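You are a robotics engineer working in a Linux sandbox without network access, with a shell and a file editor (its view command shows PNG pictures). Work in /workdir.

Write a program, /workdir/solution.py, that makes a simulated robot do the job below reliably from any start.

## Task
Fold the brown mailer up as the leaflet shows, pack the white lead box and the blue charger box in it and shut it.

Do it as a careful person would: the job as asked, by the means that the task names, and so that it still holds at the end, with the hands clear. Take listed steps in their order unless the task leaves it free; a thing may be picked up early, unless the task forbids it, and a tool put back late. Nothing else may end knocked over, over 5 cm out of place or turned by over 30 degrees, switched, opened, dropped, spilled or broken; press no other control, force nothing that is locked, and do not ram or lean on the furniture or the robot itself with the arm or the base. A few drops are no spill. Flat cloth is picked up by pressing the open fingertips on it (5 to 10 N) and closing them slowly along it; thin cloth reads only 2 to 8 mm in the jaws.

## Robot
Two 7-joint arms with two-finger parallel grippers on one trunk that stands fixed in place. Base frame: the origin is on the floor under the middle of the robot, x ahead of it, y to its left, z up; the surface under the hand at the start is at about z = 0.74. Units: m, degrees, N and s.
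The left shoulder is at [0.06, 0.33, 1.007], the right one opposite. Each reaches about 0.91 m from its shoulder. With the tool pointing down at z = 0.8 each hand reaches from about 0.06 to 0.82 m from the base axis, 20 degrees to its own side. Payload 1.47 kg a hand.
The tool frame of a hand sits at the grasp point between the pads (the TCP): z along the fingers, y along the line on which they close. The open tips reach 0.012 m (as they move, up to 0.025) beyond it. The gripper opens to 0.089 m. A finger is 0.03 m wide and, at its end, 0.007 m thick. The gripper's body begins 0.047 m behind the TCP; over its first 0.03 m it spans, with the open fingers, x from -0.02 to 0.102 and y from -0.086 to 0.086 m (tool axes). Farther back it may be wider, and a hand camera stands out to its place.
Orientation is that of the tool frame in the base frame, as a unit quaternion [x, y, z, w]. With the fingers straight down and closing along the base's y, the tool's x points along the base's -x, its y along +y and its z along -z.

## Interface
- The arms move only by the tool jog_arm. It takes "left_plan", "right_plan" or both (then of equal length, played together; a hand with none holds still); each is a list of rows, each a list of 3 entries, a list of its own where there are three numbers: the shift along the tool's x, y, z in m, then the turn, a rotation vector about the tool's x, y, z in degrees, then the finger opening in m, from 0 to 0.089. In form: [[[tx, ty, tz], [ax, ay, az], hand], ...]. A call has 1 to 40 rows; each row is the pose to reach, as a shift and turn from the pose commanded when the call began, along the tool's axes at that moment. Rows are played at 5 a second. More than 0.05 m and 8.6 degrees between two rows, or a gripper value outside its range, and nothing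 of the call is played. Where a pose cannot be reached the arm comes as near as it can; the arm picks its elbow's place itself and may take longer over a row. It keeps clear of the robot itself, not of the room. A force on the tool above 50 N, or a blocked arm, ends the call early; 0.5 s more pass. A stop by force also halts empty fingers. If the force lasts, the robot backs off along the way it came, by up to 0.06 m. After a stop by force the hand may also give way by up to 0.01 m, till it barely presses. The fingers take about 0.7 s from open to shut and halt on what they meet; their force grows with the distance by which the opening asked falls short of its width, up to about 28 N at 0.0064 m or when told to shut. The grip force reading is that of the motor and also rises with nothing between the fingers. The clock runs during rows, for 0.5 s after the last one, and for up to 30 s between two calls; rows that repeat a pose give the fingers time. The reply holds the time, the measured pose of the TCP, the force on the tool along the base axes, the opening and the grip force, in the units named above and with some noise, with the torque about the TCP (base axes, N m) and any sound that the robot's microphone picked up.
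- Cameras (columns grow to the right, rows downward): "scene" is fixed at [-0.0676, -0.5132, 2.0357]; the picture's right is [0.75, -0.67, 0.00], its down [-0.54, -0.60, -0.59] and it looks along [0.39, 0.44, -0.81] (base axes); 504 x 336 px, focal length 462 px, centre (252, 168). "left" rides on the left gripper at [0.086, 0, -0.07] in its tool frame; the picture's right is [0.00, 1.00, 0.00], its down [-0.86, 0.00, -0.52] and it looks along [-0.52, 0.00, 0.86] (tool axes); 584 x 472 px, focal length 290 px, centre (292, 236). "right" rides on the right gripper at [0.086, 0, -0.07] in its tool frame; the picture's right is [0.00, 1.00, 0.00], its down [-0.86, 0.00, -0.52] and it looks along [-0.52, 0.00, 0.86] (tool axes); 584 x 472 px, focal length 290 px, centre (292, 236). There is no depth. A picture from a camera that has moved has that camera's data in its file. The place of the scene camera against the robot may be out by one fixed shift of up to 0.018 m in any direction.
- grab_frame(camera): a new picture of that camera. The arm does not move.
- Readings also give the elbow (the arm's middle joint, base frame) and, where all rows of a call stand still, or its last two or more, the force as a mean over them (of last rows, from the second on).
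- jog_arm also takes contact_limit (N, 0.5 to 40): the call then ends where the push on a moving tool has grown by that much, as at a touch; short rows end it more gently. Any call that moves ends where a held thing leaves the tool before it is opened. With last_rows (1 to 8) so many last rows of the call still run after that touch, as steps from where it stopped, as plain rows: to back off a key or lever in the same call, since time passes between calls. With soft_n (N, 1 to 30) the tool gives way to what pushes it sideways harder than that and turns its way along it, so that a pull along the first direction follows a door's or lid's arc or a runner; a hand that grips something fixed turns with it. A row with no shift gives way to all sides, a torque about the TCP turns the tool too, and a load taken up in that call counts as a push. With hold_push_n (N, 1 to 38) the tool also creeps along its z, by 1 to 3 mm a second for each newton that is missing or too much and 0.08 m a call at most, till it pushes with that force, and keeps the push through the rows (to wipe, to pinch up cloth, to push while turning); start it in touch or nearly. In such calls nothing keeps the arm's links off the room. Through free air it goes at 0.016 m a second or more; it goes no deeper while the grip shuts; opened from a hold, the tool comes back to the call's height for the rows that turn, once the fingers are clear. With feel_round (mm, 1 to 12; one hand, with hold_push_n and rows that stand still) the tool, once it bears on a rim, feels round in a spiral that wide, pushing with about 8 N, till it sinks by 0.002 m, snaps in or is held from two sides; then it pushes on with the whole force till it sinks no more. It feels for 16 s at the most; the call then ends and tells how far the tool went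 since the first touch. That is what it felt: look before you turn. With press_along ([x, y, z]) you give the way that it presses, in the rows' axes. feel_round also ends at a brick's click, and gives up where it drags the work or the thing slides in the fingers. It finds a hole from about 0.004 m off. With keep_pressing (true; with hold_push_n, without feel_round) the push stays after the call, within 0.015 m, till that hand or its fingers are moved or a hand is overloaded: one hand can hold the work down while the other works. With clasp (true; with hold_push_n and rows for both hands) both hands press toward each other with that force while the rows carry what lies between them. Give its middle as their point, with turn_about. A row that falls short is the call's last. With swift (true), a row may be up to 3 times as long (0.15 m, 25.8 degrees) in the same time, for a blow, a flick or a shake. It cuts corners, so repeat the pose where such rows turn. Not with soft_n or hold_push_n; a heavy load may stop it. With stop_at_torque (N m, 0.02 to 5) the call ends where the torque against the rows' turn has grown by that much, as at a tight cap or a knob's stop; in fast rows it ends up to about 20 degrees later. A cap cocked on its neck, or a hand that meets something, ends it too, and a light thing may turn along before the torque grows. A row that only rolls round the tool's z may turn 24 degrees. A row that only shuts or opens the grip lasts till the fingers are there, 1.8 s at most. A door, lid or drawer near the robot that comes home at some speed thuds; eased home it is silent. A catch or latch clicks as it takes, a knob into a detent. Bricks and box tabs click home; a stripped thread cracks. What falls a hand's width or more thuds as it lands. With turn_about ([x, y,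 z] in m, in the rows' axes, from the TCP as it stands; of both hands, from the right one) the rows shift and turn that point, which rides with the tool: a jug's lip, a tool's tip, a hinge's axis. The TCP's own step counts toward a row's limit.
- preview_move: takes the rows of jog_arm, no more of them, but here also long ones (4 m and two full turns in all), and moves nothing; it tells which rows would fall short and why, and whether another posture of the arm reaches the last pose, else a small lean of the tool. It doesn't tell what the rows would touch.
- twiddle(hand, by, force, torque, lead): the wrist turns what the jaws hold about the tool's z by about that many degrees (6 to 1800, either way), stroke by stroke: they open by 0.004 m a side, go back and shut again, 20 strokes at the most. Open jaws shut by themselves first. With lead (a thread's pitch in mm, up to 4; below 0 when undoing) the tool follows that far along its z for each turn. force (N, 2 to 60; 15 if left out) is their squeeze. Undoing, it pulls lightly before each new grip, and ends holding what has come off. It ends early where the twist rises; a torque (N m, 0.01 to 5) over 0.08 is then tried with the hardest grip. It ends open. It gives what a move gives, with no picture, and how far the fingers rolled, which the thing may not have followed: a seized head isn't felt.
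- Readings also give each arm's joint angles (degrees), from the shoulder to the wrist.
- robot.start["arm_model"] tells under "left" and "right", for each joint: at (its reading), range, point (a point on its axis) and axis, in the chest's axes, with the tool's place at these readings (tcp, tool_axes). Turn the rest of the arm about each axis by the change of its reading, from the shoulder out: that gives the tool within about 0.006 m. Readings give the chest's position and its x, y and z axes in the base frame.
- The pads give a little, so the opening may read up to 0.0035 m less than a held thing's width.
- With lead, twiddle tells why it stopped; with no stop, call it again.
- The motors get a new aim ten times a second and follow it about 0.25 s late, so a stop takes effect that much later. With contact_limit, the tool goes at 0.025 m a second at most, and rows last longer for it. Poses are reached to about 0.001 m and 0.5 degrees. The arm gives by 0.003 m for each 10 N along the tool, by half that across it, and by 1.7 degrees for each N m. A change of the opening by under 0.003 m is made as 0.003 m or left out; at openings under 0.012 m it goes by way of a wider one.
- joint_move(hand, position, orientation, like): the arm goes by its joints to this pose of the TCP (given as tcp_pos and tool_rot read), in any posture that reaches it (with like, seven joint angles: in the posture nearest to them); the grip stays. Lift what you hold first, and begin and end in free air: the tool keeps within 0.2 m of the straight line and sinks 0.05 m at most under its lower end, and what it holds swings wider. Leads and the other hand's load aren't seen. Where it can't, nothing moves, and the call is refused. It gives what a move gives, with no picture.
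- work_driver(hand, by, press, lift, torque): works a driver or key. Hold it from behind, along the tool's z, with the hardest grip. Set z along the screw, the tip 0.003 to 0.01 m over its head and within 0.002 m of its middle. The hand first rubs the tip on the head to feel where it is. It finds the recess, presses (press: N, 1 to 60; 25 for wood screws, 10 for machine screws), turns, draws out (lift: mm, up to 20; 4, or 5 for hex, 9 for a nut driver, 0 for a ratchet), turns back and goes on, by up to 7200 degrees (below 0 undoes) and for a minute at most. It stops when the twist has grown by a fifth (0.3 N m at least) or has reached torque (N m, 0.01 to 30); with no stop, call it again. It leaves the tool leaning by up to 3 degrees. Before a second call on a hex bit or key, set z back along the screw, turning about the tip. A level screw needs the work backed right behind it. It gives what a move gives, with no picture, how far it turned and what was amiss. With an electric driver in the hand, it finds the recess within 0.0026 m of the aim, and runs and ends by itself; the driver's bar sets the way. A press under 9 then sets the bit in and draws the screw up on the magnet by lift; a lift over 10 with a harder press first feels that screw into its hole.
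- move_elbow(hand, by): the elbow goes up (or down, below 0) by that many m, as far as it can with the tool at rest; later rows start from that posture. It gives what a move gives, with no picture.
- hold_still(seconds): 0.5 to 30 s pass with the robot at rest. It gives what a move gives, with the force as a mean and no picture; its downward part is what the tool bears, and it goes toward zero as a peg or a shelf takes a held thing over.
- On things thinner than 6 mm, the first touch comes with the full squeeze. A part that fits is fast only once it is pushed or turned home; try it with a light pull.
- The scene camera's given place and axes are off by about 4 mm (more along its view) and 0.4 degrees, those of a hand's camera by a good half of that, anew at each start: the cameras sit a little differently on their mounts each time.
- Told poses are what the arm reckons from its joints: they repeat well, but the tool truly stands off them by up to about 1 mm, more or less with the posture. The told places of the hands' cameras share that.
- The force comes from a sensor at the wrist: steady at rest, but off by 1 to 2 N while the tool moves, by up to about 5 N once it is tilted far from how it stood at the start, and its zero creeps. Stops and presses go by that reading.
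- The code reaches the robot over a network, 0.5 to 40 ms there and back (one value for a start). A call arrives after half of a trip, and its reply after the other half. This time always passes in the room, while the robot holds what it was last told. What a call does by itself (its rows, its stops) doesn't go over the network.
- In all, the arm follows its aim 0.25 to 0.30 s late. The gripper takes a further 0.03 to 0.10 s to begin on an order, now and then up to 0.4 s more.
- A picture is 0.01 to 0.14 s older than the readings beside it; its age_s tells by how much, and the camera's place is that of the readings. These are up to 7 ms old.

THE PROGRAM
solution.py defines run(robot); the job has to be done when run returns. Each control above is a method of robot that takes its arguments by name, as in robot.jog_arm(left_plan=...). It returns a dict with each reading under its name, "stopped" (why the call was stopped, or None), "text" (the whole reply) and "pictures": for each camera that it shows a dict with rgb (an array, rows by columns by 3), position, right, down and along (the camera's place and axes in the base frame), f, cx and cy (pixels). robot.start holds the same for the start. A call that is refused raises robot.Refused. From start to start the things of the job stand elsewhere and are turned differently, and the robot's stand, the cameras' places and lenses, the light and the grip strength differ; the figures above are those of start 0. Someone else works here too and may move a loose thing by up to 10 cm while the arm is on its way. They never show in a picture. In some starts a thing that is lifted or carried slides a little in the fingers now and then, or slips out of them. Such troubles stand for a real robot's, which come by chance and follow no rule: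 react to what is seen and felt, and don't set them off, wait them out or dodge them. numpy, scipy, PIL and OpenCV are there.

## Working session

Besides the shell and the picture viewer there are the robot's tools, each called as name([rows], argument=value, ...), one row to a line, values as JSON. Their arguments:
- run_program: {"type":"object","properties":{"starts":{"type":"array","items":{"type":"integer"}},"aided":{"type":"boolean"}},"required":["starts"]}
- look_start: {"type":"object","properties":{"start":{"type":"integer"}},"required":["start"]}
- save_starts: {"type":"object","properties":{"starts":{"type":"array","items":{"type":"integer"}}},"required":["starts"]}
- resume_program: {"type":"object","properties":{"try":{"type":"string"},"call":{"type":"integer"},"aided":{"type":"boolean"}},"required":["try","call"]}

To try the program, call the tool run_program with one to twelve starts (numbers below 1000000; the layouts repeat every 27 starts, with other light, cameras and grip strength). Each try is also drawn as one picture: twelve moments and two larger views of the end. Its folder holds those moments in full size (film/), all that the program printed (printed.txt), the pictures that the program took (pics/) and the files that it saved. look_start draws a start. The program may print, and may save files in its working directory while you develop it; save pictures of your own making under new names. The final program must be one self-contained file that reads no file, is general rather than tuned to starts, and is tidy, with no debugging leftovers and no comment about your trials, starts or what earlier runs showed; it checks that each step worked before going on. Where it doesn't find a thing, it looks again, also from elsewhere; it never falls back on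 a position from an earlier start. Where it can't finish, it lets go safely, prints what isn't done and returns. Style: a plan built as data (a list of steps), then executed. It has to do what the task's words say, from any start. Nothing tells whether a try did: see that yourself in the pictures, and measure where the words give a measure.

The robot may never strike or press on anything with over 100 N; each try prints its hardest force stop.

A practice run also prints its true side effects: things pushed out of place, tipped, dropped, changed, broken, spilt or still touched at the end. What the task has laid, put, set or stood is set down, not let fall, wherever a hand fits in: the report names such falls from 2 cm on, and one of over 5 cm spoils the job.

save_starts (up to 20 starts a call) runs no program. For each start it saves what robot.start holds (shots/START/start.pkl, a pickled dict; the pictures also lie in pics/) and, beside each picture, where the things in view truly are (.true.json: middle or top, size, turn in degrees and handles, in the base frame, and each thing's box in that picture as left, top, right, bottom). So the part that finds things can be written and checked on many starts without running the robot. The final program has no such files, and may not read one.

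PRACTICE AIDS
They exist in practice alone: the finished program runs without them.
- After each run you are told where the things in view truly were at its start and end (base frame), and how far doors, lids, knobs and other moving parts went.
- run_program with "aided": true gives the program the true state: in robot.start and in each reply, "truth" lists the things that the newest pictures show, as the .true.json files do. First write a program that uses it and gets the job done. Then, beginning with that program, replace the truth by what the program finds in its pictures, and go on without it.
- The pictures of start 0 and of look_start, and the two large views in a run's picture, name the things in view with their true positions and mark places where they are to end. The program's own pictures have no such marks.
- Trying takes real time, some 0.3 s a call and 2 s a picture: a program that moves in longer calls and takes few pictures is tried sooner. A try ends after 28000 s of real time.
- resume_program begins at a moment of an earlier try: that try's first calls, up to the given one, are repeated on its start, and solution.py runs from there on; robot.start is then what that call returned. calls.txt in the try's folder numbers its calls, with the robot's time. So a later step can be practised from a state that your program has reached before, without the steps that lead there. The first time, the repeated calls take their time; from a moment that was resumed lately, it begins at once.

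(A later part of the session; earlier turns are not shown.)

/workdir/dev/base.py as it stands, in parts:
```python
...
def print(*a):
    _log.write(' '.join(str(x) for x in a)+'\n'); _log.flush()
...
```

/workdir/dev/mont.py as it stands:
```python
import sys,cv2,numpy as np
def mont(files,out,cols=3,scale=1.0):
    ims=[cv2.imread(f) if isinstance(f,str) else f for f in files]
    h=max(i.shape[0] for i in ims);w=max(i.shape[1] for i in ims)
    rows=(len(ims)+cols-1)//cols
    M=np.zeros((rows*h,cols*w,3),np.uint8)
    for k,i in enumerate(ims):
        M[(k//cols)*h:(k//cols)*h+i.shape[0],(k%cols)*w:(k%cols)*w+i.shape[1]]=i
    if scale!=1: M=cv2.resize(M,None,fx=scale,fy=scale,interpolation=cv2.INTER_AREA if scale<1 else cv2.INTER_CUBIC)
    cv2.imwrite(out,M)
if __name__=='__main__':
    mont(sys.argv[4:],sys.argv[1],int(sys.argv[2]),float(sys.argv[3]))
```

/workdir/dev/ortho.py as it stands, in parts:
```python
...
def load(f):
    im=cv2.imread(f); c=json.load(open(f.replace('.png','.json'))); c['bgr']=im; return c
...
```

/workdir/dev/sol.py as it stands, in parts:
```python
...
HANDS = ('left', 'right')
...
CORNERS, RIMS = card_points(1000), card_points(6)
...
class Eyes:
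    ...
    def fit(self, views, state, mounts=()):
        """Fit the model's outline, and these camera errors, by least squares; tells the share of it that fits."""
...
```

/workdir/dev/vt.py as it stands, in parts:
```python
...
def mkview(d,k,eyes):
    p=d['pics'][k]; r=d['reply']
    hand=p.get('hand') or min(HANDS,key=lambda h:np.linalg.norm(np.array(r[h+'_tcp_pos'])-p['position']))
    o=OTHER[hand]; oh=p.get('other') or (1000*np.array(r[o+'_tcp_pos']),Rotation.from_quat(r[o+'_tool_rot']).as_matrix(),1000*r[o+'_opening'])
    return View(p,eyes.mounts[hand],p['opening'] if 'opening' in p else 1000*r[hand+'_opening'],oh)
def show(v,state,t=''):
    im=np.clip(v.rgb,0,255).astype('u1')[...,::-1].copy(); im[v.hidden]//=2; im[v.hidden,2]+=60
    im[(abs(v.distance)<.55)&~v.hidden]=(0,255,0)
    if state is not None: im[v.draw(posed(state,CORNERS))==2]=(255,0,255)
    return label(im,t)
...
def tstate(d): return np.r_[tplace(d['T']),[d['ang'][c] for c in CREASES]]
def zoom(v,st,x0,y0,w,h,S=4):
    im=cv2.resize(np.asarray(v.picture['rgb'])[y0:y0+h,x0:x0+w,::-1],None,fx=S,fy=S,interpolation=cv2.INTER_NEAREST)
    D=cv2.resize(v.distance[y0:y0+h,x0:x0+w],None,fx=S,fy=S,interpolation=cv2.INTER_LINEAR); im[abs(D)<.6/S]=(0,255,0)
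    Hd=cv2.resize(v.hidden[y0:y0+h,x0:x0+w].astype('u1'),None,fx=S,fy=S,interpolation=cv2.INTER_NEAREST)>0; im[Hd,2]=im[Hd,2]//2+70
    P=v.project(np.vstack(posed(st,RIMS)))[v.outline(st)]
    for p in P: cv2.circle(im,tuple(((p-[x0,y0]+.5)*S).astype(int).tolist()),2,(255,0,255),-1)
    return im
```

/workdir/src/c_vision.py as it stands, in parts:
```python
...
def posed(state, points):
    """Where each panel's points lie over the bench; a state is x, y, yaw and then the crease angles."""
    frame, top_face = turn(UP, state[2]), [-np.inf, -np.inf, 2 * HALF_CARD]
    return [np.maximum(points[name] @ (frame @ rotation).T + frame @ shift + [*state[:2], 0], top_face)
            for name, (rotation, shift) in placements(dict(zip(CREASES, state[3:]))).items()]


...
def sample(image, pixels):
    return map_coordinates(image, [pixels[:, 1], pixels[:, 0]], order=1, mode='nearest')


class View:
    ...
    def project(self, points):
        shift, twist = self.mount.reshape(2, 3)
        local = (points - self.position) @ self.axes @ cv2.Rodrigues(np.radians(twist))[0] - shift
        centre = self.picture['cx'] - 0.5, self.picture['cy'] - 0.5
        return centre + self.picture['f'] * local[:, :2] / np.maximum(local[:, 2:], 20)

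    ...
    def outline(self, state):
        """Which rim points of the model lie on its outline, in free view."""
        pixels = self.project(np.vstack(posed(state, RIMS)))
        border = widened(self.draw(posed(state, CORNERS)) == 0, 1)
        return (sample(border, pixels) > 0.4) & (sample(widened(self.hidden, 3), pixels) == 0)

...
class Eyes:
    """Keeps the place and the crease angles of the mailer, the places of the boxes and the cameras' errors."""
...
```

run_program(starts=[11,12,13,81], aided=true)

```text
start 11: the program ran to its end; ended at 1152 s after 499 calls; force stops 0; side effects: none; picture: runs/087_start11/film.png
truly, at the start (base frame, m): brown mailer middle [0.378, 0.137, 0.741], turned -78.0 degrees; white lead box middle [0.504, 0.447, 0.749], turned 14.0 degrees; brown mailer inside top [0.382, 0.138, 0.743], turned -78.0 degrees; blue charger box middle [0.496, -0.321, 0.751], turned 92.0 degrees; brown mailer left lid wing middle [0.534, 0.282, 0.741], turned to 0.0 degrees (shut 90.0, open 0.0); brown mailer right inner wall middle [0.418, -0.061, 0.741], turned to 0.0 degrees (shut 90.0, open 0.0); brown mailer right wall top middle [0.411, -0.026, 0.741], turned to 0.0 degrees (shut 90.0, open 0.0); brown mailer left back ear middle [0.442, 0.274, 0.741], turned to 0.0 degrees (shut 90.0, open 0.0); brown mailer right outer wall middle [0.404, 0.009, 0.741], turned to -0.0 degrees (shut 90.0, open 0.0); brown mailer left inner wall middle [0.337, 0.335, 0.741], turned to 0.0 degrees (shut 90.0, open 0.0); brown mailer left wall top middle [0.344, 0.301, 0.741], turned to 0.0 degrees (shut 90.0, open 0.0); brown mailer right back ear middle [0.49, 0.036, 0.741], turned to 0.0 degrees (shut 90.0, open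 0.0); blue t-shirt middle [0.607, 0.653, 0.784], its own corners (two of the hem, then the upper outer ends) [[0.513, 0.645, 0.743], [0.617, 0.671, 0.742], [0.526, 0.528, 0.752], [0.539, 0.712, 0.741]], the middle of its top edge [0.716, 0.621, 0.744], 12% lying open; brown mailer right front ear middle [0.314, 0.0, 0.741], turned to -0.0 degrees (shut 90.0, open 0.0); brown mailer left outer wall middle [0.352, 0.265, 0.741], turned to -0.0 degrees (shut 90.0, open 0.0); brown mailer lid middle [0.556, 0.173, 0.741], turned to -0.0 degrees (shut 90.0, open 0.0)
truly, at the end (base frame, m): brown mailer right wall top middle [0.422, -0.092, 0.807], turned to 86.7 degrees (shut 90.0, open 0.0); brown mailer left wall top middle [0.415, 0.098, 0.807], turned to 84.0 degrees (shut 90.0, open 0.0); brown mailer right outer wall middle [0.423, -0.095, 0.774], turned to 89.6 degrees (shut 90.0, open 0.0); brown mailer left outer wall middle [0.414, 0.102, 0.774], turned to 89.6 degrees (shut 90.0, open 0.0); brown mailer right inner wall middle [0.422, -0.088, 0.775], turned to 92.7 degrees (shut 90.0, open 0.0); brown mailer right lid wing middle [0.423, -0.083, 0.78], turned to 90.9 degrees (shut 90.0, open 0.0); brown mailer left inner wall middle [0.415, 0.095, 0.775], turned to 95.3 degrees (shut 90.0, open 0.0); brown mailer left lid wing middle [0.416, 0.09, 0.78], turned to 89.3 degrees (shut 90.0, open 0.0); brown mailer lid middle [0.419, 0.003, 0.804], turned to 91.1 degrees (shut 90.0, open 0.0); brown mailer tuck flap middle [0.362, 0.001, 0.773], turned to 88.5 degrees (shut 90.0, open 0.0); brown mailer front wall middle [0.359, 0.001, 0.774], turned to 89.3 degrees (shut 90.0, open 0.0); brown mailer back wall middle [0.477, 0.006, 0.774], turned to 91.1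 degrees (shut 90.0, open 0.0); blue t-shirt middle [0.607, 0.653, 0.784], its own corners (two of the hem, then the upper outer ends) [[0.513, 0.645, 0.743], [0.617, 0.671, 0.742], [0.526, 0.528, 0.752], [0.539, 0.712, 0.741]], the middle of its top edge [0.716, 0.621, 0.744], 12% lying open
truly, parts that move: brown mailer left lid wing turns from 90 (shut) to 0 (open) degrees: 0 at the start, 0 to 153.2 on the way, 89.3 at the end; brown mailer right inner wall turns from 90 (shut) to 0 (open) degrees: 0 at the start, 0 to 127.3 on the way, 92.7 at the end; brown mailer right wall top turns from 90 (shut) to 0 (open) degrees: 0 at the start, -0.3 to 89.4 on the way, 86.7 at the end; brown mailer left back ear turns from 90 (shut) to 0 (open) degrees: 0 at the start, -3.7 to 144.8 on the way, 89.5 at the end; brown mailer right outer wall turns from 90 (shut) to 0 (open) degrees: -0 at the start, -0 to 90.5 on the way, 89.6 at the end; brown mailer left inner wall turns from 90 (shut) to 0 (open) degrees: 0 at the start, 0 to 132.8 on the way, 95.3 at the end; brown mailer left wall top turns from 90 (shut) to 0 (open) degrees: 0 at the start, -0.1 to 88.4 on the way, 84 at the end; brown mailer right back ear turns from 90 (shut) to 0 (open) degrees: 0 at the start, -3.7 to 147.6 on the way, 89.5 at the end
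The mailer is packed and shut.

start 12: the program ran to its end; ended at 1226 s after 520 calls; force stops 0; side effects: none; picture: runs/087_start12/film.png
truly, at the start (base frame, m): brown mailer middle [0.496, -0.076, 0.741], turned -81.0 degrees; white lead box middle [0.562, 0.268, 0.749], turned -23.0 degrees; brown mailer inside top [0.5, -0.076, 0.743], turned -81.0 degrees; blue charger box middle [0.57, -0.411, 0.751], turned 78.0 degrees; brown mailer left wall top middle [0.47, 0.088, 0.741], turned to 0.0 degrees (shut 90.0, open 0.0); brown mailer left inner wall middle [0.464, 0.123, 0.741], turned to 0.0 degrees (shut 90.0, open 0.0); brown mailer left outer wall middle [0.475, 0.053, 0.741], turned to -0.0 degrees (shut 90.0, open 0.0); brown mailer left front ear middle [0.388, 0.029, 0.741], turned to -0.0 degrees (shut 90.0, open 0.0); brown mailer left back ear middle [0.566, 0.057, 0.741], turned to 0.0 degrees (shut 90.0, open 0.0); brown mailer front wall middle [0.405, -0.091, 0.741], turned to 0.0 degrees (shut 90.0, open 0.0); brown mailer back wall middle [0.586, -0.062, 0.741], turned to -0.0 degrees (shut 90.0, open 0.0); brown mailer left lid wing middle [0.658, 0.062, 0.741], turned to 0.0 degrees (shut 90.0, open 0.0); brown mailer right front ear middle [0.425, -0.21, 0.741], turned to -0.0 degrees (shut 90.0, open 0.0); brown mailer right outer wall middle [0.516, -0.206, 0.741], turned to -0.0 degrees (shut 90.0, open 0.0); brown mailer right wall top middle [0.521, -0.241, 0.741], turned to 0.0 degrees (shut 90.0, open 0.0); brown mailer right inner wall middle [0.527, -0.276, 0.741], turned to 0.0 degrees (shut 90.0, open 0.0)
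truly, at the end (base frame, m): brown mailer left wall top middle [0.421, 0.097, 0.807], turned to 84.0 degrees (shut 90.0, open 0.0); brown mailer right wall top middle [0.424, -0.093, 0.807], turned to 86.8 degrees (shut 90.0, open 0.0); brown mailer left outer wall middle [0.421, 0.101, 0.774], turned to 89.6 degrees (shut 90.0, open 0.0); brown mailer right outer wall middle [0.424, -0.096, 0.774], turned to 89.6 degrees (shut 90.0, open 0.0); brown mailer left inner wall middle [0.421, 0.093, 0.775], turned to 95.4 degrees (shut 90.0, open 0.0); brown mailer left lid wing middle [0.422, 0.089, 0.78], turned to 89.5 degrees (shut 90.0, open 0.0); brown mailer right inner wall middle [0.424, -0.089, 0.775], turned to 92.5 degrees (shut 90.0, open 0.0); brown mailer right lid wing middle [0.425, -0.085, 0.78], turned to 90.1 degrees (shut 90.0, open 0.0); brown mailer lid middle [0.423, 0.002, 0.804], turned to 91.1 degrees (shut 90.0, open 0.0); brown mailer back wall middle [0.481, 0.003, 0.774], turned to 91.1 degrees (shut 90.0, open 0.0); brown mailer tuck flap middle [0.366, 0.001, 0.773], turned to 88.5 degrees (shut 90.0, open 0.0); brown mailer front wall middle [0.363, 0.001, 0.774], turned to 89.3 degrees (shut 90.0, open 0.0); blue t-shirt middle [0.656, 0.553, 0.784], its own corners (two of the hem, then the upper outer ends) [[0.563, 0.545, 0.743], [0.667, 0.571, 0.742], [0.576, 0.428, 0.752], [0.588, 0.612, 0.741]], the middle of its top edge [0.766, 0.522, 0.744], 12% lying open
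truly, parts that move: brown mailer left wall top turns from 90 (shut) to 0 (open) degrees: 0 at the start, -0.3 to 88.2 on the way, 84 at the end; brown mailer left inner wall turns from 90 (shut) to 0 (open) degrees: 0 at the start, 0 to 133.5 on the way, 95.4 at the end; brown mailer left outer wall turns from 90 (shut) to 0 (open) degrees: -0 at the start, -0.7 to 97.8 on the way, 89.6 at the end; brown mailer left front ear turns from 90 (shut) to 0 (open) degrees: -0 at the start, -1.4 to 150.6 on the way, 89.5 at the end; brown mailer left back ear turns from 90 (shut) to 0 (open) degrees: 0 at the start, -2.4 to 147.7 on the way, 89.5 at the end; brown mailer front wall turns from 90 (shut) to 0 (open) degrees: 0 at the start, 0 to 135 on the way, 89.3 at the end; brown mailer back wall turns from 90 (shut) to 0 (open) degrees: -0 at the start, -0 to 91.1 on the way, 91.1 at the end; brown mailer left lid wing turns from 90 (shut) to 0 (open) degrees: 0 at the start, 0 to 155.4 on the way, 89.5 at the end
The mailer is packed and shut.

start 13: the program ran to its end; ended at 185 s after 96 calls; force stops 0; side effects: none; picture: runs/087_start13/film.png
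truly, at the start (base frame, m): brown mailer middle [0.38, 0.121, 0.741], turned -82.0 degrees; white lead box middle [0.485, 0.462, 0.749], turned 62.0 degrees; brown mailer inside top [0.384, 0.121, 0.743], turned -82.0 degrees; blue charger box middle [0.511, -0.268, 0.751], turned -2.0 degrees; brown mailer left inner wall middle [0.352, 0.321, 0.741], turned to 0.0 degrees (shut 90.0, open 0.0); brown mailer left wall top middle [0.357, 0.286, 0.741], turned to 0.0 degrees (shut 90.0, open 0.0); brown mailer left back ear middle [0.452, 0.253, 0.741], turned to 0.0 degrees (shut 90.0, open 0.0); brown mailer left lid wing middle [0.545, 0.256, 0.741], turned to 0.0 degrees (shut 90.0, open 0.0); brown mailer left outer wall middle [0.362, 0.25, 0.741], turned to -0.0 degrees (shut 90.0, open 0.0); brown mailer right wall top middle [0.404, -0.044, 0.741], turned to 0.0 degrees (shut 90.0, open 0.0); brown mailer right outer wall middle [0.399, -0.009, 0.741], turned to -0.0 degrees (shut 90.0, open 0.0); brown mailer right inner wall middle [0.409, -0.079, 0.741], turned to 0.0 degrees (shut 90.0, open 0.0); brown mailer right front ear middle [0.308, -0.012, 0.741], turned to -0.0 degrees (shut 90.0, open 0.0); brown mailer left front ear middle [0.274, 0.228, 0.741], turned to -0.0 degrees (shut 90.0, open 0.0); brown mailer right back ear middle [0.487, 0.013, 0.741], turned to 0.0 degrees (shut 90.0, open 0.0); brown mailer back wall middle [0.471, 0.134, 0.741], turned to -0.0 degrees (shut 90.0, open 0.0)
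truly, at the end (base frame, m): brown mailer middle [0.38, 0.121, 0.741], turned -82.0 degrees; brown mailer inside top [0.384, 0.121, 0.743], turned -82.0 degrees; blue charger box middle [0.511, -0.268, 0.751], turned -2.0 degrees; brown mailer left back ear middle [0.452, 0.253, 0.741], turned to 0.0 degrees (shut 90.0, open 0.0); brown mailer left wall top middle [0.357, 0.286, 0.741], turned to 0.0 degrees (shut 90.0, open 0.0); brown mailer left outer wall middle [0.362, 0.25, 0.741], turned to -0.0 degrees (shut 90.0, open 0.0); brown mailer left inner wall middle [0.352, 0.321, 0.741], turned to 0.0 degrees (shut 90.0, open 0.0); brown mailer left lid wing middle [0.545, 0.256, 0.741], turned to 0.0 degrees (shut 90.0, open 0.0); brown mailer left front ear middle [0.274, 0.228, 0.741], turned to -0.0 degrees (shut 90.0, open 0.0); brown mailer back wall middle [0.471, 0.134, 0.741], turned to -0.0 degrees (shut 90.0, open 0.0); brown mailer lid middle [0.56, 0.146, 0.741], turned to -0.0 degrees (shut 90.0, open 0.0); brown mailer right inner wall middle [0.409, -0.079, 0.741], turned to 0.0 degrees (shut 90.0, open 0.0); brown mailer front wall middle [0.29, 0.108, 0.741], turned to 0.0 degrees (shut 90.0, open 0.0); brown mailer right wall top middle [0.404, -0.044, 0.741], turned to 0.0 degrees (shut 90.0, open 0.0); brown mailer tuck flap middle [0.645, 0.158, 0.741], turned to -0.0 degrees (shut 90.0, open 0.0); brown mailer right outer wall middle [0.399, -0.009, 0.741], turned to -0.0 degrees (shut 90.0, open 0.0)
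truly, parts that move: brown mailer left inner wall turns from 90 (shut) to 0 (open) degrees: 0 at the start, 0 to 0 on the way, 0 at the end; brown mailer left wall top turns from 90 (shut) to 0 (open) degrees: 0 at the start, 0 to 0 on the way, 0 at the end; brown mailer left back ear turns from 90 (shut) to 0 (open) degrees: 0 at the start, 0 to 0 on the way, 0 at the end; brown mailer left lid wing turns from 90 (shut) to 0 (open) degrees: 0 at the start, 0 to 0 on the way, 0 at the end; brown mailer left outer wall turns from 90 (shut) to 0 (open) degrees: -0 at the start, -0 to -0 on the way, -0 at the end; brown mailer right wall top turns from 90 (shut) to 0 (open) degrees: 0 at the start, 0 to 0 on the way, 0 at the end; brown mailer right outer wall turns from 90 (shut) to 0 (open) degrees: -0 at the start, -0 to -0 on the way, -0 at the end; brown mailer right inner wall turns from 90 (shut) to 0 (open) degrees: 0 at the start, 0 to 0 on the way, 0 at the end
Could not find the mailer and the boxes: the mailer is not to be seen
Could not find the mailer and the boxes: the mailer is not to be seen
Could not find the mailer and the boxes: the mailer is not to be seen
Could not find the mailer and the boxes: the mailer is not to be seen
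Not done: find the mailer and the boxes; make room on the right; make room on the left; lay the blank square; raise the front wall; lift the back wall; raise the back wall; set the back wall; turn in the right ears; turn in the left ears; raise the left side; roll the left inner wall in; push the right ears in again; raise the right side; roll the right inner wall in; pack the white lead box; make room behind it; pack the blue charger box; turn in the right wing; turn in the left wing; crease the tuck; shut the lid

start 81: the program ran to its end; ended at 1162 s after 500 calls; force stops 1, the hardest at 50 N; side effects: none; picture: runs/087_start81/film.png
truly, at the start (base frame, m): brown mailer middle [0.494, 0.072, 0.741], turned -79.0 degrees; white lead box middle [0.563, 0.469, 0.749], turned 119.0 degrees; brown mailer inside top [0.498, 0.073, 0.743], turned -79.0 degrees; blue charger box middle [0.595, -0.254, 0.751], turned 138.0 degrees; brown mailer right front ear middle [0.429, -0.064, 0.741], turned to -0.0 degrees (shut 90.0, open 0.0); brown mailer right wall top middle [0.526, -0.092, 0.741], turned to 0.0 degrees (shut 90.0, open 0.0); brown mailer right outer wall middle [0.519, -0.057, 0.741], turned to -0.0 degrees (shut 90.0, open 0.0); brown mailer right inner wall middle [0.533, -0.126, 0.741], turned to 0.0 degrees (shut 90.0, open 0.0); brown mailer front wall middle [0.404, 0.054, 0.741], turned to 0.0 degrees (shut 90.0, open 0.0); brown mailer right back ear middle [0.606, -0.03, 0.741], turned to 0.0 degrees (shut 90.0, open 0.0); brown mailer left inner wall middle [0.455, 0.27, 0.741], turned to 0.0 degrees (shut 90.0, open 0.0); brown mailer left wall top middle [0.461, 0.236, 0.741], turned to 0.0 degrees (shut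 90.0, open 0.0); brown mailer back wall middle [0.584, 0.09, 0.741], turned to -0.0 degrees (shut 90.0, open 0.0); brown mailer left back ear middle [0.559, 0.208, 0.741], turned to 0.0 degrees (shut 90.0, open 0.0); brown mailer left outer wall middle [0.468, 0.2, 0.741], turned to -0.0 degrees (shut 90.0, open 0.0); brown mailer right lid wing middle [0.694, -0.002, 0.741], turned to 0.0 degrees (shut 90.0, open 0.0)
truly, at the end (base frame, m): brown mailer right wall top middle [0.437, -0.091, 0.807], turned to 86.3 degrees (shut 90.0, open 0.0); brown mailer left wall top middle [0.435, 0.1, 0.807], turned to 86.9 degrees (shut 90.0, open 0.0); brown mailer right outer wall middle [0.437, -0.094, 0.774], turned to 89.6 degrees (shut 90.0, open 0.0); brown mailer left outer wall middle [0.435, 0.103, 0.774], turned to 89.6 degrees (shut 90.0, open 0.0); brown mailer right inner wall middle [0.437, -0.087, 0.775], turned to 93.0 degrees (shut 90.0, open 0.0); brown mailer right lid wing middle [0.438, -0.082, 0.78], turned to 90.7 degrees (shut 90.0, open 0.0); brown mailer left inner wall middle [0.435, 0.096, 0.775], turned to 92.4 degrees (shut 90.0, open 0.0); brown mailer left lid wing middle [0.436, 0.091, 0.78], turned to 91.0 degrees (shut 90.0, open 0.0); brown mailer lid middle [0.436, 0.004, 0.804], turned to 91.1 degrees (shut 90.0, open 0.0); brown mailer back wall middle [0.494, 0.005, 0.774], turned to 91.1 degrees (shut 90.0, open 0.0); brown mailer tuck flap middle [0.379, 0.004, 0.773], turned to 88.5 degrees (shut 90.0, open 0.0); brown mailer front wall middle [0.376, 0.004, 0.774], turned to 89.3 degrees (shut 90.0, open 0.0)
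truly, parts that move: brown mailer right front ear turns from 90 (shut) to 0 (open) degrees: -0 at the start, -2.3 to 149.9 on the way, 89.5 at the end; brown mailer right wall top turns from 90 (shut) to 0 (open) degrees: 0 at the start, 0 to 88 on the way, 86.3 at the end; brown mailer right outer wall turns from 90 (shut) to 0 (open) degrees: -0 at the start, -0 to 90.5 on the way, 89.6 at the end; brown mailer right inner wall turns from 90 (shut) to 0 (open) degrees: 0 at the start, 0 to 134.7 on the way, 93 at the end; brown mailer front wall turns from 90 (shut) to 0 (open) degrees: 0 at the start, 0 to 135.6 on the way, 89.3 at the end; brown mailer right back ear turns from 90 (shut) to 0 (open) degrees: 0 at the start, -2.2 to 145.3 on the way, 89.5 at the end; brown mailer left inner wall turns from 90 (shut) to 0 (open) degrees: 0 at the start, 0 to 128.9 on the way, 92.4 at the end; brown mailer left wall top turns from 90 (shut) to 0 (open) degrees: 0 at the start, -0.1 to 91.1 on the way, 86.9 at the end
Could not lift the back wall: a hand met something hard
The mailer is packed and shut.
```

```bash
cd /workdir; grep -n '>' runs/087_start13/log.txt | cut -c1-250; ls runs/087_start13 runs/087_start13/pics | head -40; ls dev; for s in 11 12 81; do grep -c 'click' runs/087_start$s/log.txt; grep 'click' runs/087_start$s/log.txt | sed 's/ j\[[^]]*\]//' | cut -c1-200; done
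```

```text
8:   >1 find False sh0.49 err[-380. -121.   82.] 
24:   >2 find False sh0.48 err[-380. -121.   82.] 
40:   >3 find False sh0.49 err[-380. -121.   82.] 
56:   >4 find False sh0.49 err[-380. -121.   82.] 
runs/087_start13:
calls.txt
film
film.png
log.txt
look001.pkl
look002.pkl
look003.pkl
look004.pkl
pics
printed.txt
solution.py
st00.pkl

runs/087_start13/pics:
000_left.json
000_left.png
000_right.json
000_right.png
000_scene.json
000_scene.png
003_right.json
003_right.png
007_left.json
007_left.png
010_right.json
010_right.png
014_right.json
014_right.png
017_left.json
017_left.png
021_left.json
021_left.png
033_right.json
033_right.png
037_left.json
037_left.png
040_right.json
040_right.png
044_right.json
G
L
R
S
__pycache__
base.py
cfg.py
dv.py
e1.py
e2.py
ed.py
ev.py
ex.py
geo.py
kin.py
lib.py
looks.py
m.png
mont.py
ortho.py
p1.py
p2.py
p3.py
paths.py
sol.py
steps.py
t1.py
t2.py
t3.py
t4.py
t5.py
vt.py
w.py
2
287 t662   l[94.9 16.  13.3] F[ 2. -2. 29.] o13 |rF[ 1. -1.  3.] topL=86 innerL=93  ['heard: click, click']
349 t818   |lF[-3. -1. -0.] r[95.5 15.9 13.6] F[-1. -3. 29.] o13 topR=89 innerR=91 AT[416.   2. -89.   0.]  ['heard: click, click']
2
303 t715   l[98.8 15.8 13.5] F[ 1. -1. 29.] o13 |rF[ 1. -1.  4.] topL=86 innerL=94  ['heard: click, click']
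365 t876   r[95.7 20.1 13.5] F[-1.  2. 28.] o12 topR=90 innerR=91  ['heard: click, click']
2
286 t666   l[98.4 13.7 13.6] F[-1.  3. 23.] o10/27N |rF[-0. -1.  5.]  ['heard: click, click']
348 t826   |lF[-2.  0.  2.] r[96.7 15.2 13.4] F[-1. -0. 31.] o13 innerR=91  ['heard: click, click']
```

```bash
cd /workdir && cat dev/looks.py dev/vt.py dev/ev.py | head -120
```

```text
import pickle,glob,cv2,numpy as np,sys
sys.path.insert(0,'/workdir/dev')
from mont import mont
def load(f):
    d=pickle.load(open(f,'rb'))
    for p in d['pics']: p['rgb']=cv2.imdecode(p.pop('png'),1)
    d['file']=f
    return d
def looks(run): return [load(f) for f in sorted(glob.glob(f'/workdir/runs/{run}*/look*.pkl'))]
def label(im,t):
    im=np.ascontiguousarray(im); cv2.putText(im,t,(5,22),0,.7,(0,255,255),2); return im
if __name__=='__main__':
    L=looks(sys.argv[1]); a,b=int(sys.argv[2]),int(sys.argv[3])
    ims=[label(d['pics'][0]['rgb'][...,::-1],f"{i} {d['kind']} {d['step'][:28]}") for i,d in enumerate(L)][a:b]
    mont(ims,'/tmp/m.png',4,float(sys.argv[4]) if len(sys.argv)>4 else .66)
import sys,time; sys.path.insert(0,'/workdir/dev')
from looks import *
import sol; from sol import *
np.set_printoptions(precision=1,suppress=True,linewidth=200)
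def tplace(T,n='brown mailer'): t=T[n]; return np.array([t['centre'][0]*1000,t['centre'][1]*1000,t['yaw']])
def mkview(d,k,eyes):
    p=d['pics'][k]; r=d['reply']
    hand=p.get('hand') or min(HANDS,key=lambda h:np.linalg.norm(np.array(r[h+'_tcp_pos'])-p['position']))
    o=OTHER[hand]; oh=p.get('other') or (1000*np.array(r[o+'_tcp_pos']),Rotation.from_quat(r[o+'_tool_rot']).as_matrix(),1000*r[o+'_opening'])
    return View(p,eyes.mounts[hand],p['opening'] if 'opening' in p else 1000*r[hand+'_opening'],oh)
def show(v,state,t=''):
    im=np.clip(v.rgb,0,255).astype('u1')[...,::-1].copy(); im[v.hidden]//=2; im[v.hidden,2]+=60
    im[(abs(v.distance)<.55)&~v.hidden]=(0,255,0)
    if state is not None: im[v.draw(posed(state,CORNERS))==2]=(255,0,255)
    return label(im,t)
def short(k): w=k.split(); return k if len(w)==1 else (w[0][0]+'ear' if len(w)==3 else w[0])+w[-1][0].upper()
def tstate(d): return np.r_[tplace(d['T']),[d['ang'][c] for c in CREASES]]
def zoom(v,st,x0,y0,w,h,S=4):
    im=cv2.resize(np.asarray(v.picture['rgb'])[y0:y0+h,x0:x0+w,::-1],None,fx=S,fy=S,interpolation=cv2.INTER_NEAREST)
    D=cv2.resize(v.distance[y0:y0+h,x0:x0+w],None,fx=S,fy=S,interpolation=cv2.INTER_LINEAR); im[abs(D)<.6/S]=(0,255,0)
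    Hd=cv2.resize(v.hidden[y0:y0+h,x0:x0+w].astype('u1'),None,fx=S,fy=S,interpolation=cv2.INTER_NEAREST)>0; im[Hd,2]=im[Hd,2]//2+70
    P=v.project(np.vstack(posed(st,RIMS)))[v.outline(st)]
    for p in P: cv2.circle(im,tuple(((p-[x0,y0]+.5)*S).astype(int).tolist()),2,(255,0,255),-1)
    return im
import sys; sys.path.insert(0,'/workdir/dev')
from vt import *
USUAL={'front':76,'back':50,'outer':50,'top':25,'inner':3,'ear':86,'wing':94,'tuck':53,'lid':90}
def expected(d):
    ex={}
    for c in d['extra']:
        ex[c]=USUAL[[k for k in ('ear','outer','top','inner','wing',c) if k in c][0]]
        if 'roll' in d['step'] and ' ' in c: ex[c]=90
        if 'raise' in d['step'] and 'outer' in c: ex[c.replace('outer','top')]=25; ex[c.replace('outer','inner')]=3
        if 'shut' in d['step']: ex[c]=90
    return ex
L=looks('060'); e=Eyes(); d=L[0]
V=[mkview(dict(d,pics=[dict(p,hand=h) for p,h in zip(d['pics'],('right','right','left','left'))]),k,e) for k in range(4)]
e.find(V); print(e.place,e.share); e.calibrate(V); print(e.place-tplace(d['T']),{h:m.round(2).tolist() for h,m in e.mounts.items()})
ims=[]
for i,d in enumerate(L[3:26]+looks('065')):
    if d['kind']!='card': continue
    if i<2: e.place=tplace(d['T'])+[5,-8,2]
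    t=time.time(); v=mkview(d,0,e); ok=e.follow([v],expected(d))
    print(i,d['step'][:22].ljust(22),ok,'%.2f'%e.share,e.place-tplace(d['T']),' '.join(f'{short(k)}={a:.0f}/{d["ang"][k]:.0f}' for k,a in e.angles.items() if abs(a-d['ang'][k])>4 or k in d['extra']),'%.1fs'%(time.time()-t))
    if 'roll' in d['step'] and len(d['extra'])==3:
        s=d['extra'][0].split()[1]; e.locked.update({f'outer {s}':90,f'top {s}':88,f'inner {s}':92,f'front ear {s}':90,f'back ear {s}':90})
        if s=='right': e.locked.update(front=89,back=89.5)
    ims.append(show(v,e.state(),str(i)))
pickle.dump(ims,open('/tmp/ims.pkl','wb'))
```

```bash
cd /workdir && cat > /tmp/a.py <<'E'
import sys; sys.path.insert(0,'/workdir/dev')
from vt import *
d=load('/workdir/runs/087_start13/look001.pkl'); e=Eyes()
V=[mkview(d,k,e) for k in range(6)]
st=tstate(d)
mont([np.asarray(v.picture['rgb'])[...,::-1] for v in V]+[show(v,st) for v in V],'/tmp/m.png',3,.75)
E
python3 /tmp/a.py
```

```text
(no output)
```

View /tmp/m.png

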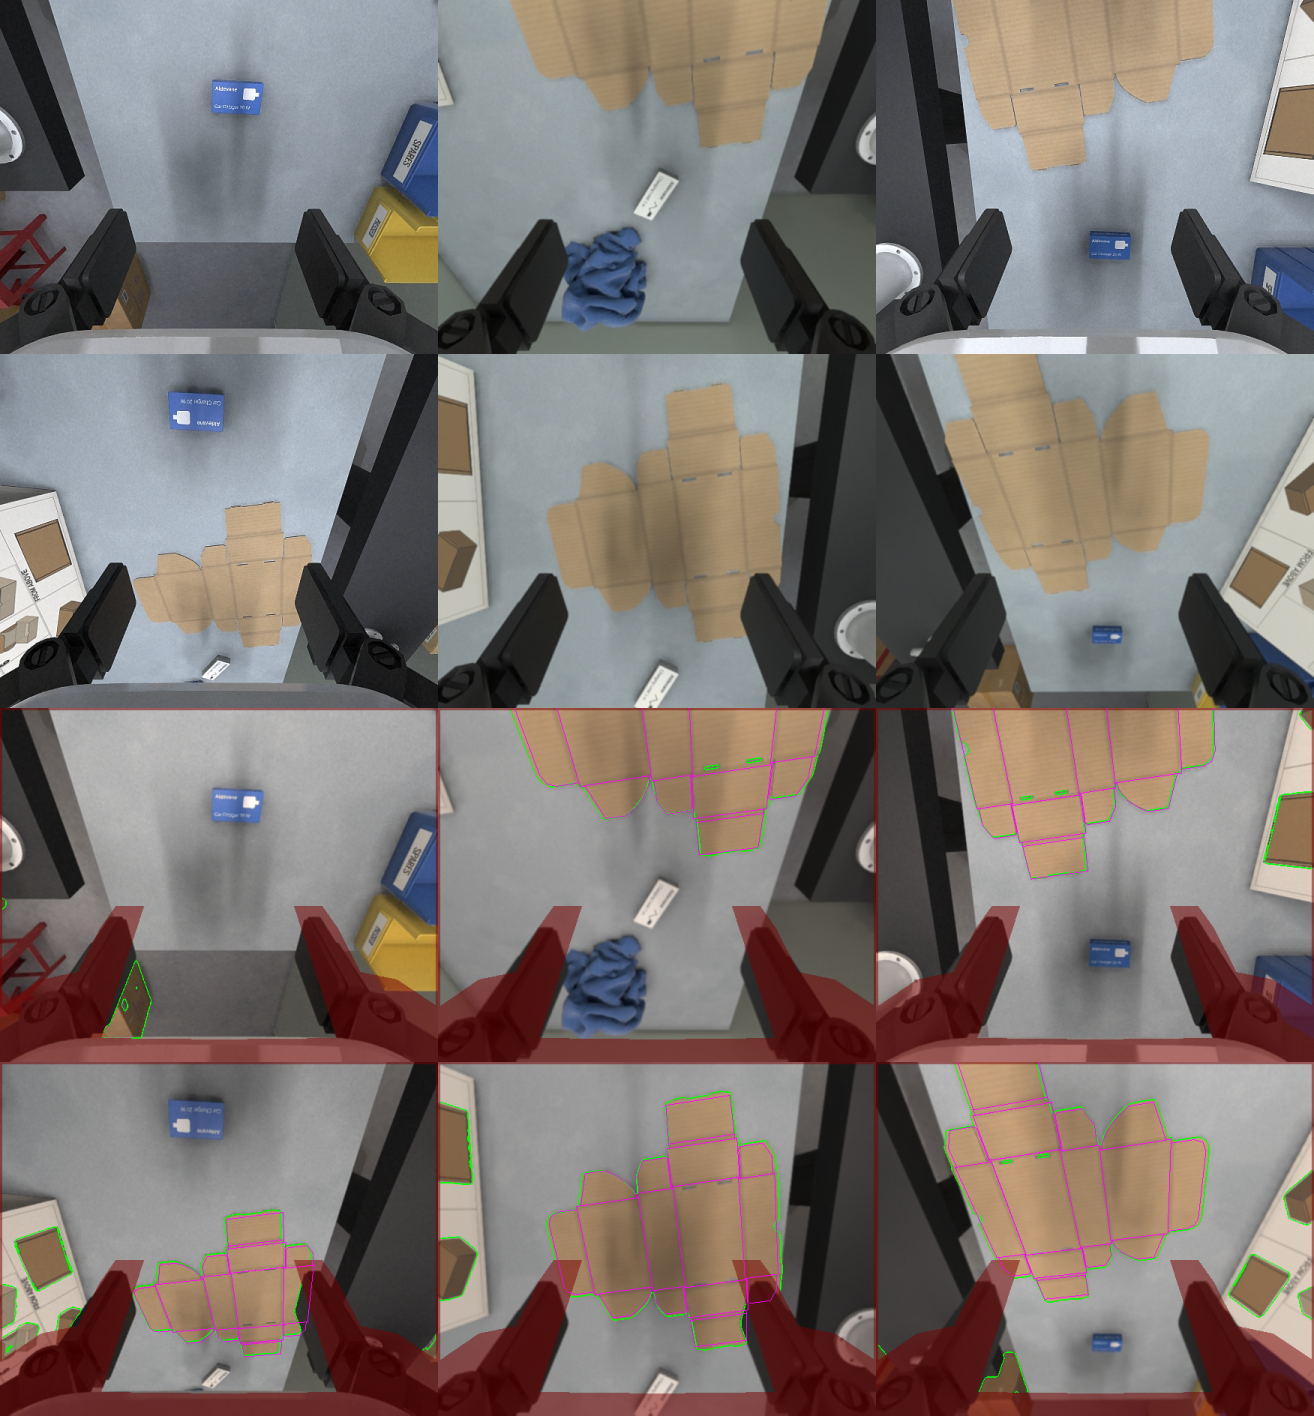

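```bash
cd /workdir && cat > /tmp/a.py <<'E'
import sys; sys.path.insert(0,'/workdir/dev')
from vt import *
for run in ['087_start13','087_start11','087_start12','087_start81','086_start6','086_start8','086_start9','086_start10','082_start4','082_start5']:
    d=load(f'/workdir/runs/{run}/look001.pkl'); e=Eyes()
    V=[mkview(d,k,e) for k in range(6)]
    st=tstate(d)
    s,sh=e.fit(V,st); s2,sh2=e.fit(V,s,list(e.mounts.values()))
    out=[]
    for v,p in zip(V,d['pics']):
        m=sample(v.distance,v.project(np.vstack(posed(s2,RIMS))[v.outline(s2)]))
        if len(m)>20: out.append(f"{p['hand'][0]}{np.median(m):.1f}±{np.median(abs(m-np.median(m))):.1f}")
    print(run,'%.2f %.2f'%(sh,sh2),s2[:3]-st[:3],' '.join(out),{h:m.round(1).tolist() for h,m in e.mounts.items()},[round(d['pics'][k]['f']) for k in (0,1)])
    if run=='087_start13':
        cv2.imwrite('/tmp/m.png',np.hstack([zoom(V[4],s2,270,20,160,150),zoom(V[2],s2,130,100,160,150)]))
E
python3 /tmp/a.py
```

```text
087_start13 0.49 0.87 [ 0.4 -0.8  0.1] l-0.9±0.8 r-0.1±0.4 r-0.1±0.4 l-0.0±0.5 l-0.1±0.5 {'left': [1.7, -2.2, 10.1, 0.0, -0.3, 0.3], 'right': [1.9, 2.2, -1.3, -0.1, 0.2, -0.1]} [290, 290]
087_start11 0.73 0.87 [-0.1 -0.  -0.5] l-0.5±0.4 r-0.2±0.5 r-0.1±0.4 l-0.1±0.5 l0.1±0.4 {'left': [1.4, -3.1, 1.9, -0.1, 0.0, 0.3], 'right': [1.5, 1.0, 2.2, 0.0, -0.0, -0.0]} [290, 290]
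087_start12 0.66 0.87 [-0.5 -0.7 -0.1] l-3.0±0.5 r-1.0±1.0 l-0.2±0.4 l0.0±0.3 r-0.0±0.4 r-0.0±0.4 {'left': [-0.6, -4.4, 1.3, 0.1, -0.0, 0.2], 'right': [0.6, 0.5, -0.5, -0.3, -0.0, 0.3]} [290, 290]
087_start81 0.72 0.87 [-0.5  0.9  0.2] r-2.1±1.3 l-0.8±0.8 r-0.4±0.5 r-0.2±0.5 l-0.0±0.4 l-0.1±0.4 {'left': [1.4, -0.7, 0.8, -0.0, 0.1, 0.2], 'right': [1.7, -3.3, 3.8, -0.1, -0.1, -0.1]} [290, 290]
086_start6 0.83 0.85 [ 0.6 -0.5  0.5] r-1.3±0.5 l-1.1±0.6 r-0.1±0.5 r-0.2±0.3 l-0.1±0.5 l-0.2±0.5 {'left': [-0.7, -1.6, -1.7, -0.1, 0.1, -0.1], 'right': [-0.5, 0.3, 0.2, 0.0, 0.1, -0.2]} [290, 290]
086_start8 0.77 0.87 [-0.5 -0.1 -0.6] r-0.5±0.3 l-1.1±0.7 r-0.2±0.5 r-0.1±0.4 l-0.1±0.5 l0.0±0.3 {'left': [-1.3, -2.8, 2.6, -0.3, -0.1, 0.1], 'right': [1.4, -1.9, -1.7, -0.1, -0.0, -0.1]} [290, 290]
086_start9 0.69 0.84 [-0.4 -0.1  0.3] l-0.4±0.4 r-0.3±0.6 r-0.1±0.3 l-0.1±0.5 l-0.0±0.5 {'left': [0.6, -3.6, -3.1, 0.2, -0.1, -0.1], 'right': [1.3, 0.5, -1.1, -0.0, 0.0, 0.2]} [290, 290]
086_start10 0.60 0.86 [ 0.6 -0.2  0.2] r-0.7±0.9 l-0.3±0.5 l-0.2±0.5 r0.0±0.4 r-0.1±0.4 {'left': [1.6, -0.6, 3.3, -0.1, 0.1, 0.5], 'right': [-0.4, -1.1, 4.8, 0.1, -0.2, -0.2]} [290, 290]
082_start4 0.71 0.86 [-0.4  0.7 -0.1] r-0.2±1.7 l-0.4±0.6 r-0.3±0.5 r-0.2±0.7 l-0.1±0.4 l-0.2±0.4 {'left': [0.7, -0.7, 2.0, 0.3, -0.2, 0.1], 'right': [0.8, -0.9, 3.3, -0.4, 0.2, -0.5]} [290, 290]
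082_start5 0.72 0.84 [-1.1 -0.3  0.3] l-1.2±1.8 r-0.2±0.4 r-0.1±0.3 l-0.0±0.5 l-0.2±0.6 {'left': [-0.2, -2.1, 3.9, 0.1, 0.2, -0.2], 'right': [0.6, -1.5, 0.8, -0.1, 0.3, -0.3]} [290, 290]
```

View /tmp/m.png

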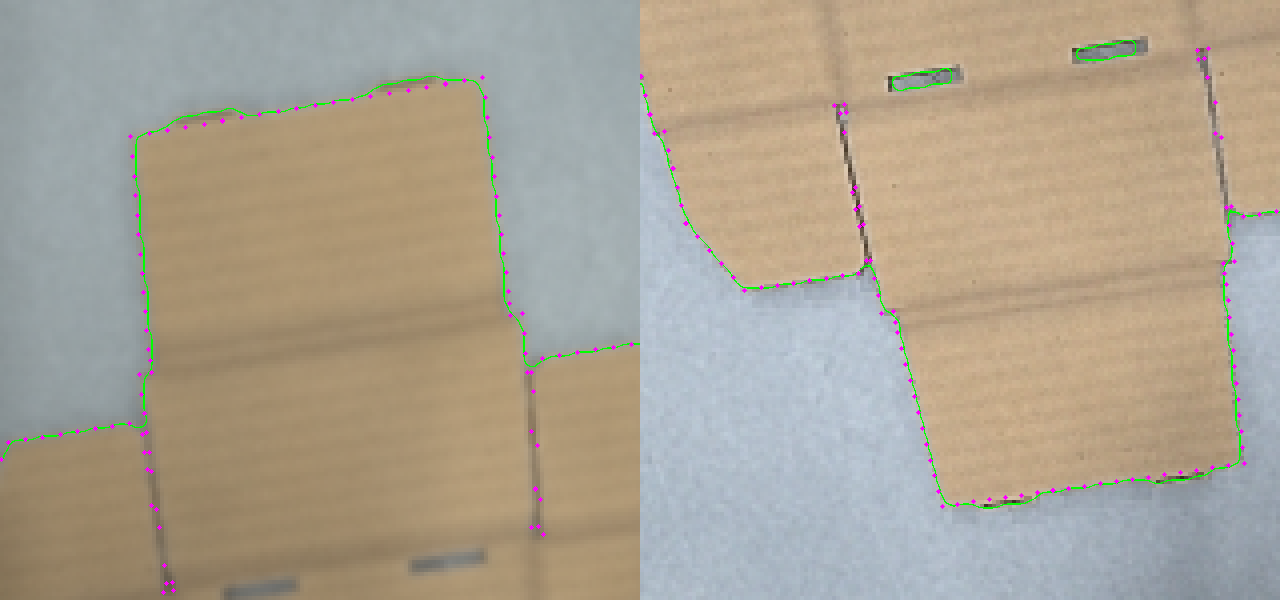

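```bash
cd /workdir && cat > /tmp/a.py <<'E'
import sys; sys.path.insert(0,'/workdir/dev')
from vt import *
from scipy.optimize import least_squares
for run in ['087_start13','087_start11','087_start81','086_start9','086_start10','082_start5']:
    d=load(f'/workdir/runs/{run}/look001.pkl'); e=Eyes()
    V=[mkview(d,k,e) for k in range(6)]
    st=tstate(d)
    s2,sh2=e.fit(V,st,list(e.mounts.values()))
    P=np.vstack(posed(s2,RIMS))
    for h in HANDS:
        W=[(v,v.outline(s2)) for v,p in zip(V,d['pics']) if p['hand']==h]; m0=e.mounts[h].copy()
        def res(x,usef):
            e.mounts[h][:]=x[:6]; c=np.array([291.5,235.5])
            r=np.concatenate([sample(v.distance,(v.project(P[o])-c)*(1+usef*x[6]/100)+c) for v,o in W])+x[7]
            return np.r_[r,x[:6]/[6,6,30,1,1,1],x[6]/10]
        o=[]
        for usef in (0,1):
            r=least_squares(res,np.r_[m0,0,0],args=(usef,),loss='cauchy',f_scale=.7,diff_step=None,x_scale=[1,1,1,.1,.1,.1,.3,.1],jac='3-point')
            o.append(f'{r.x.round(1)} c{r.cost:.0f}')
        print(run,h,*o)
E
python3 /tmp/a.py
```

```text
087_start13 left [ 2.3 -3.3  9.2 -0.1 -0.4  0.3  0.   0.3] c530 [ 2.3 -2.9 10.8 -0.1 -0.4  0.3 -0.4  0.3] c530
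087_start13 right [ 2.1  2.5 -1.4 -0.1  0.1 -0.1 -0.   0.1] c196 [ 2.1  1.2 -6.3 -0.3  0.1 -0.1  1.2  0.1] c195
087_start11 left [ 1.4 -3.8  1.5 -0.2  0.   0.3  0.   0.1] c498 [ 1.4 -3.5  3.  -0.1  0.   0.3 -0.4  0.1] c498
087_start11 right [ 2.4  1.5  1.8  0.  -0.1 -0.   0.   0.3] c245 [ 2.4 -1.6 -9.4 -0.4 -0.1 -0.   2.7  0.1] c242
087_start81 left [ 1.4 -1.3  0.6 -0.1  0.   0.2  0.   0.1] c497 [ 1.2 -2.  -3.8 -0.2  0.1  0.2  1.1  0.1] c496
087_start81 right [ 1.3 -3.7  3.2 -0.2 -0.  -0.1  0.   0.4] c266 [  2.3  -6.9 -10.1  -0.7  -0.1  -0.1   3.2   0.2] c255
086_start9 left [ 1.2 -3.8 -3.3  0.1 -0.2 -0.1  0.   0. ] c524 [ 1.3 -2.9  0.3  0.3 -0.2 -0.1 -0.9  0.1] c523
086_start9 right [ 1.8  0.2 -1.1 -0.1 -0.   0.2  0.   0.2] c236 [  2.2  -2.8 -12.   -0.5  -0.1   0.1   2.6   0. ] c233
086_start10 left [ 3.1 -1.2  2.5 -0.3 -0.   0.5  0.   0.4] c249 [ 2.7 -3.  -4.6 -0.5  0.   0.5  1.7  0.4] c248
086_start10 right [-0.2 -1.2  4.9  0.1 -0.2 -0.2  0.  -0. ] c506 [ 0.  -2.8 -4.1 -0.2 -0.3 -0.2  2.2  0. ] c500
082_start5 left [-0.3 -2.6  4.4  0.   0.2 -0.2  0.  -0.1] c598 [  0.5  -5.7 -10.9  -0.4   0.1  -0.2   3.8  -0.1] c586
082_start5 right [ 0.5 -2.   0.4 -0.1  0.3 -0.3  0.   0.2] c233 [ 0.3 -3.7 -6.1 -0.4  0.3 -0.3  1.6  0.2] c232
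```

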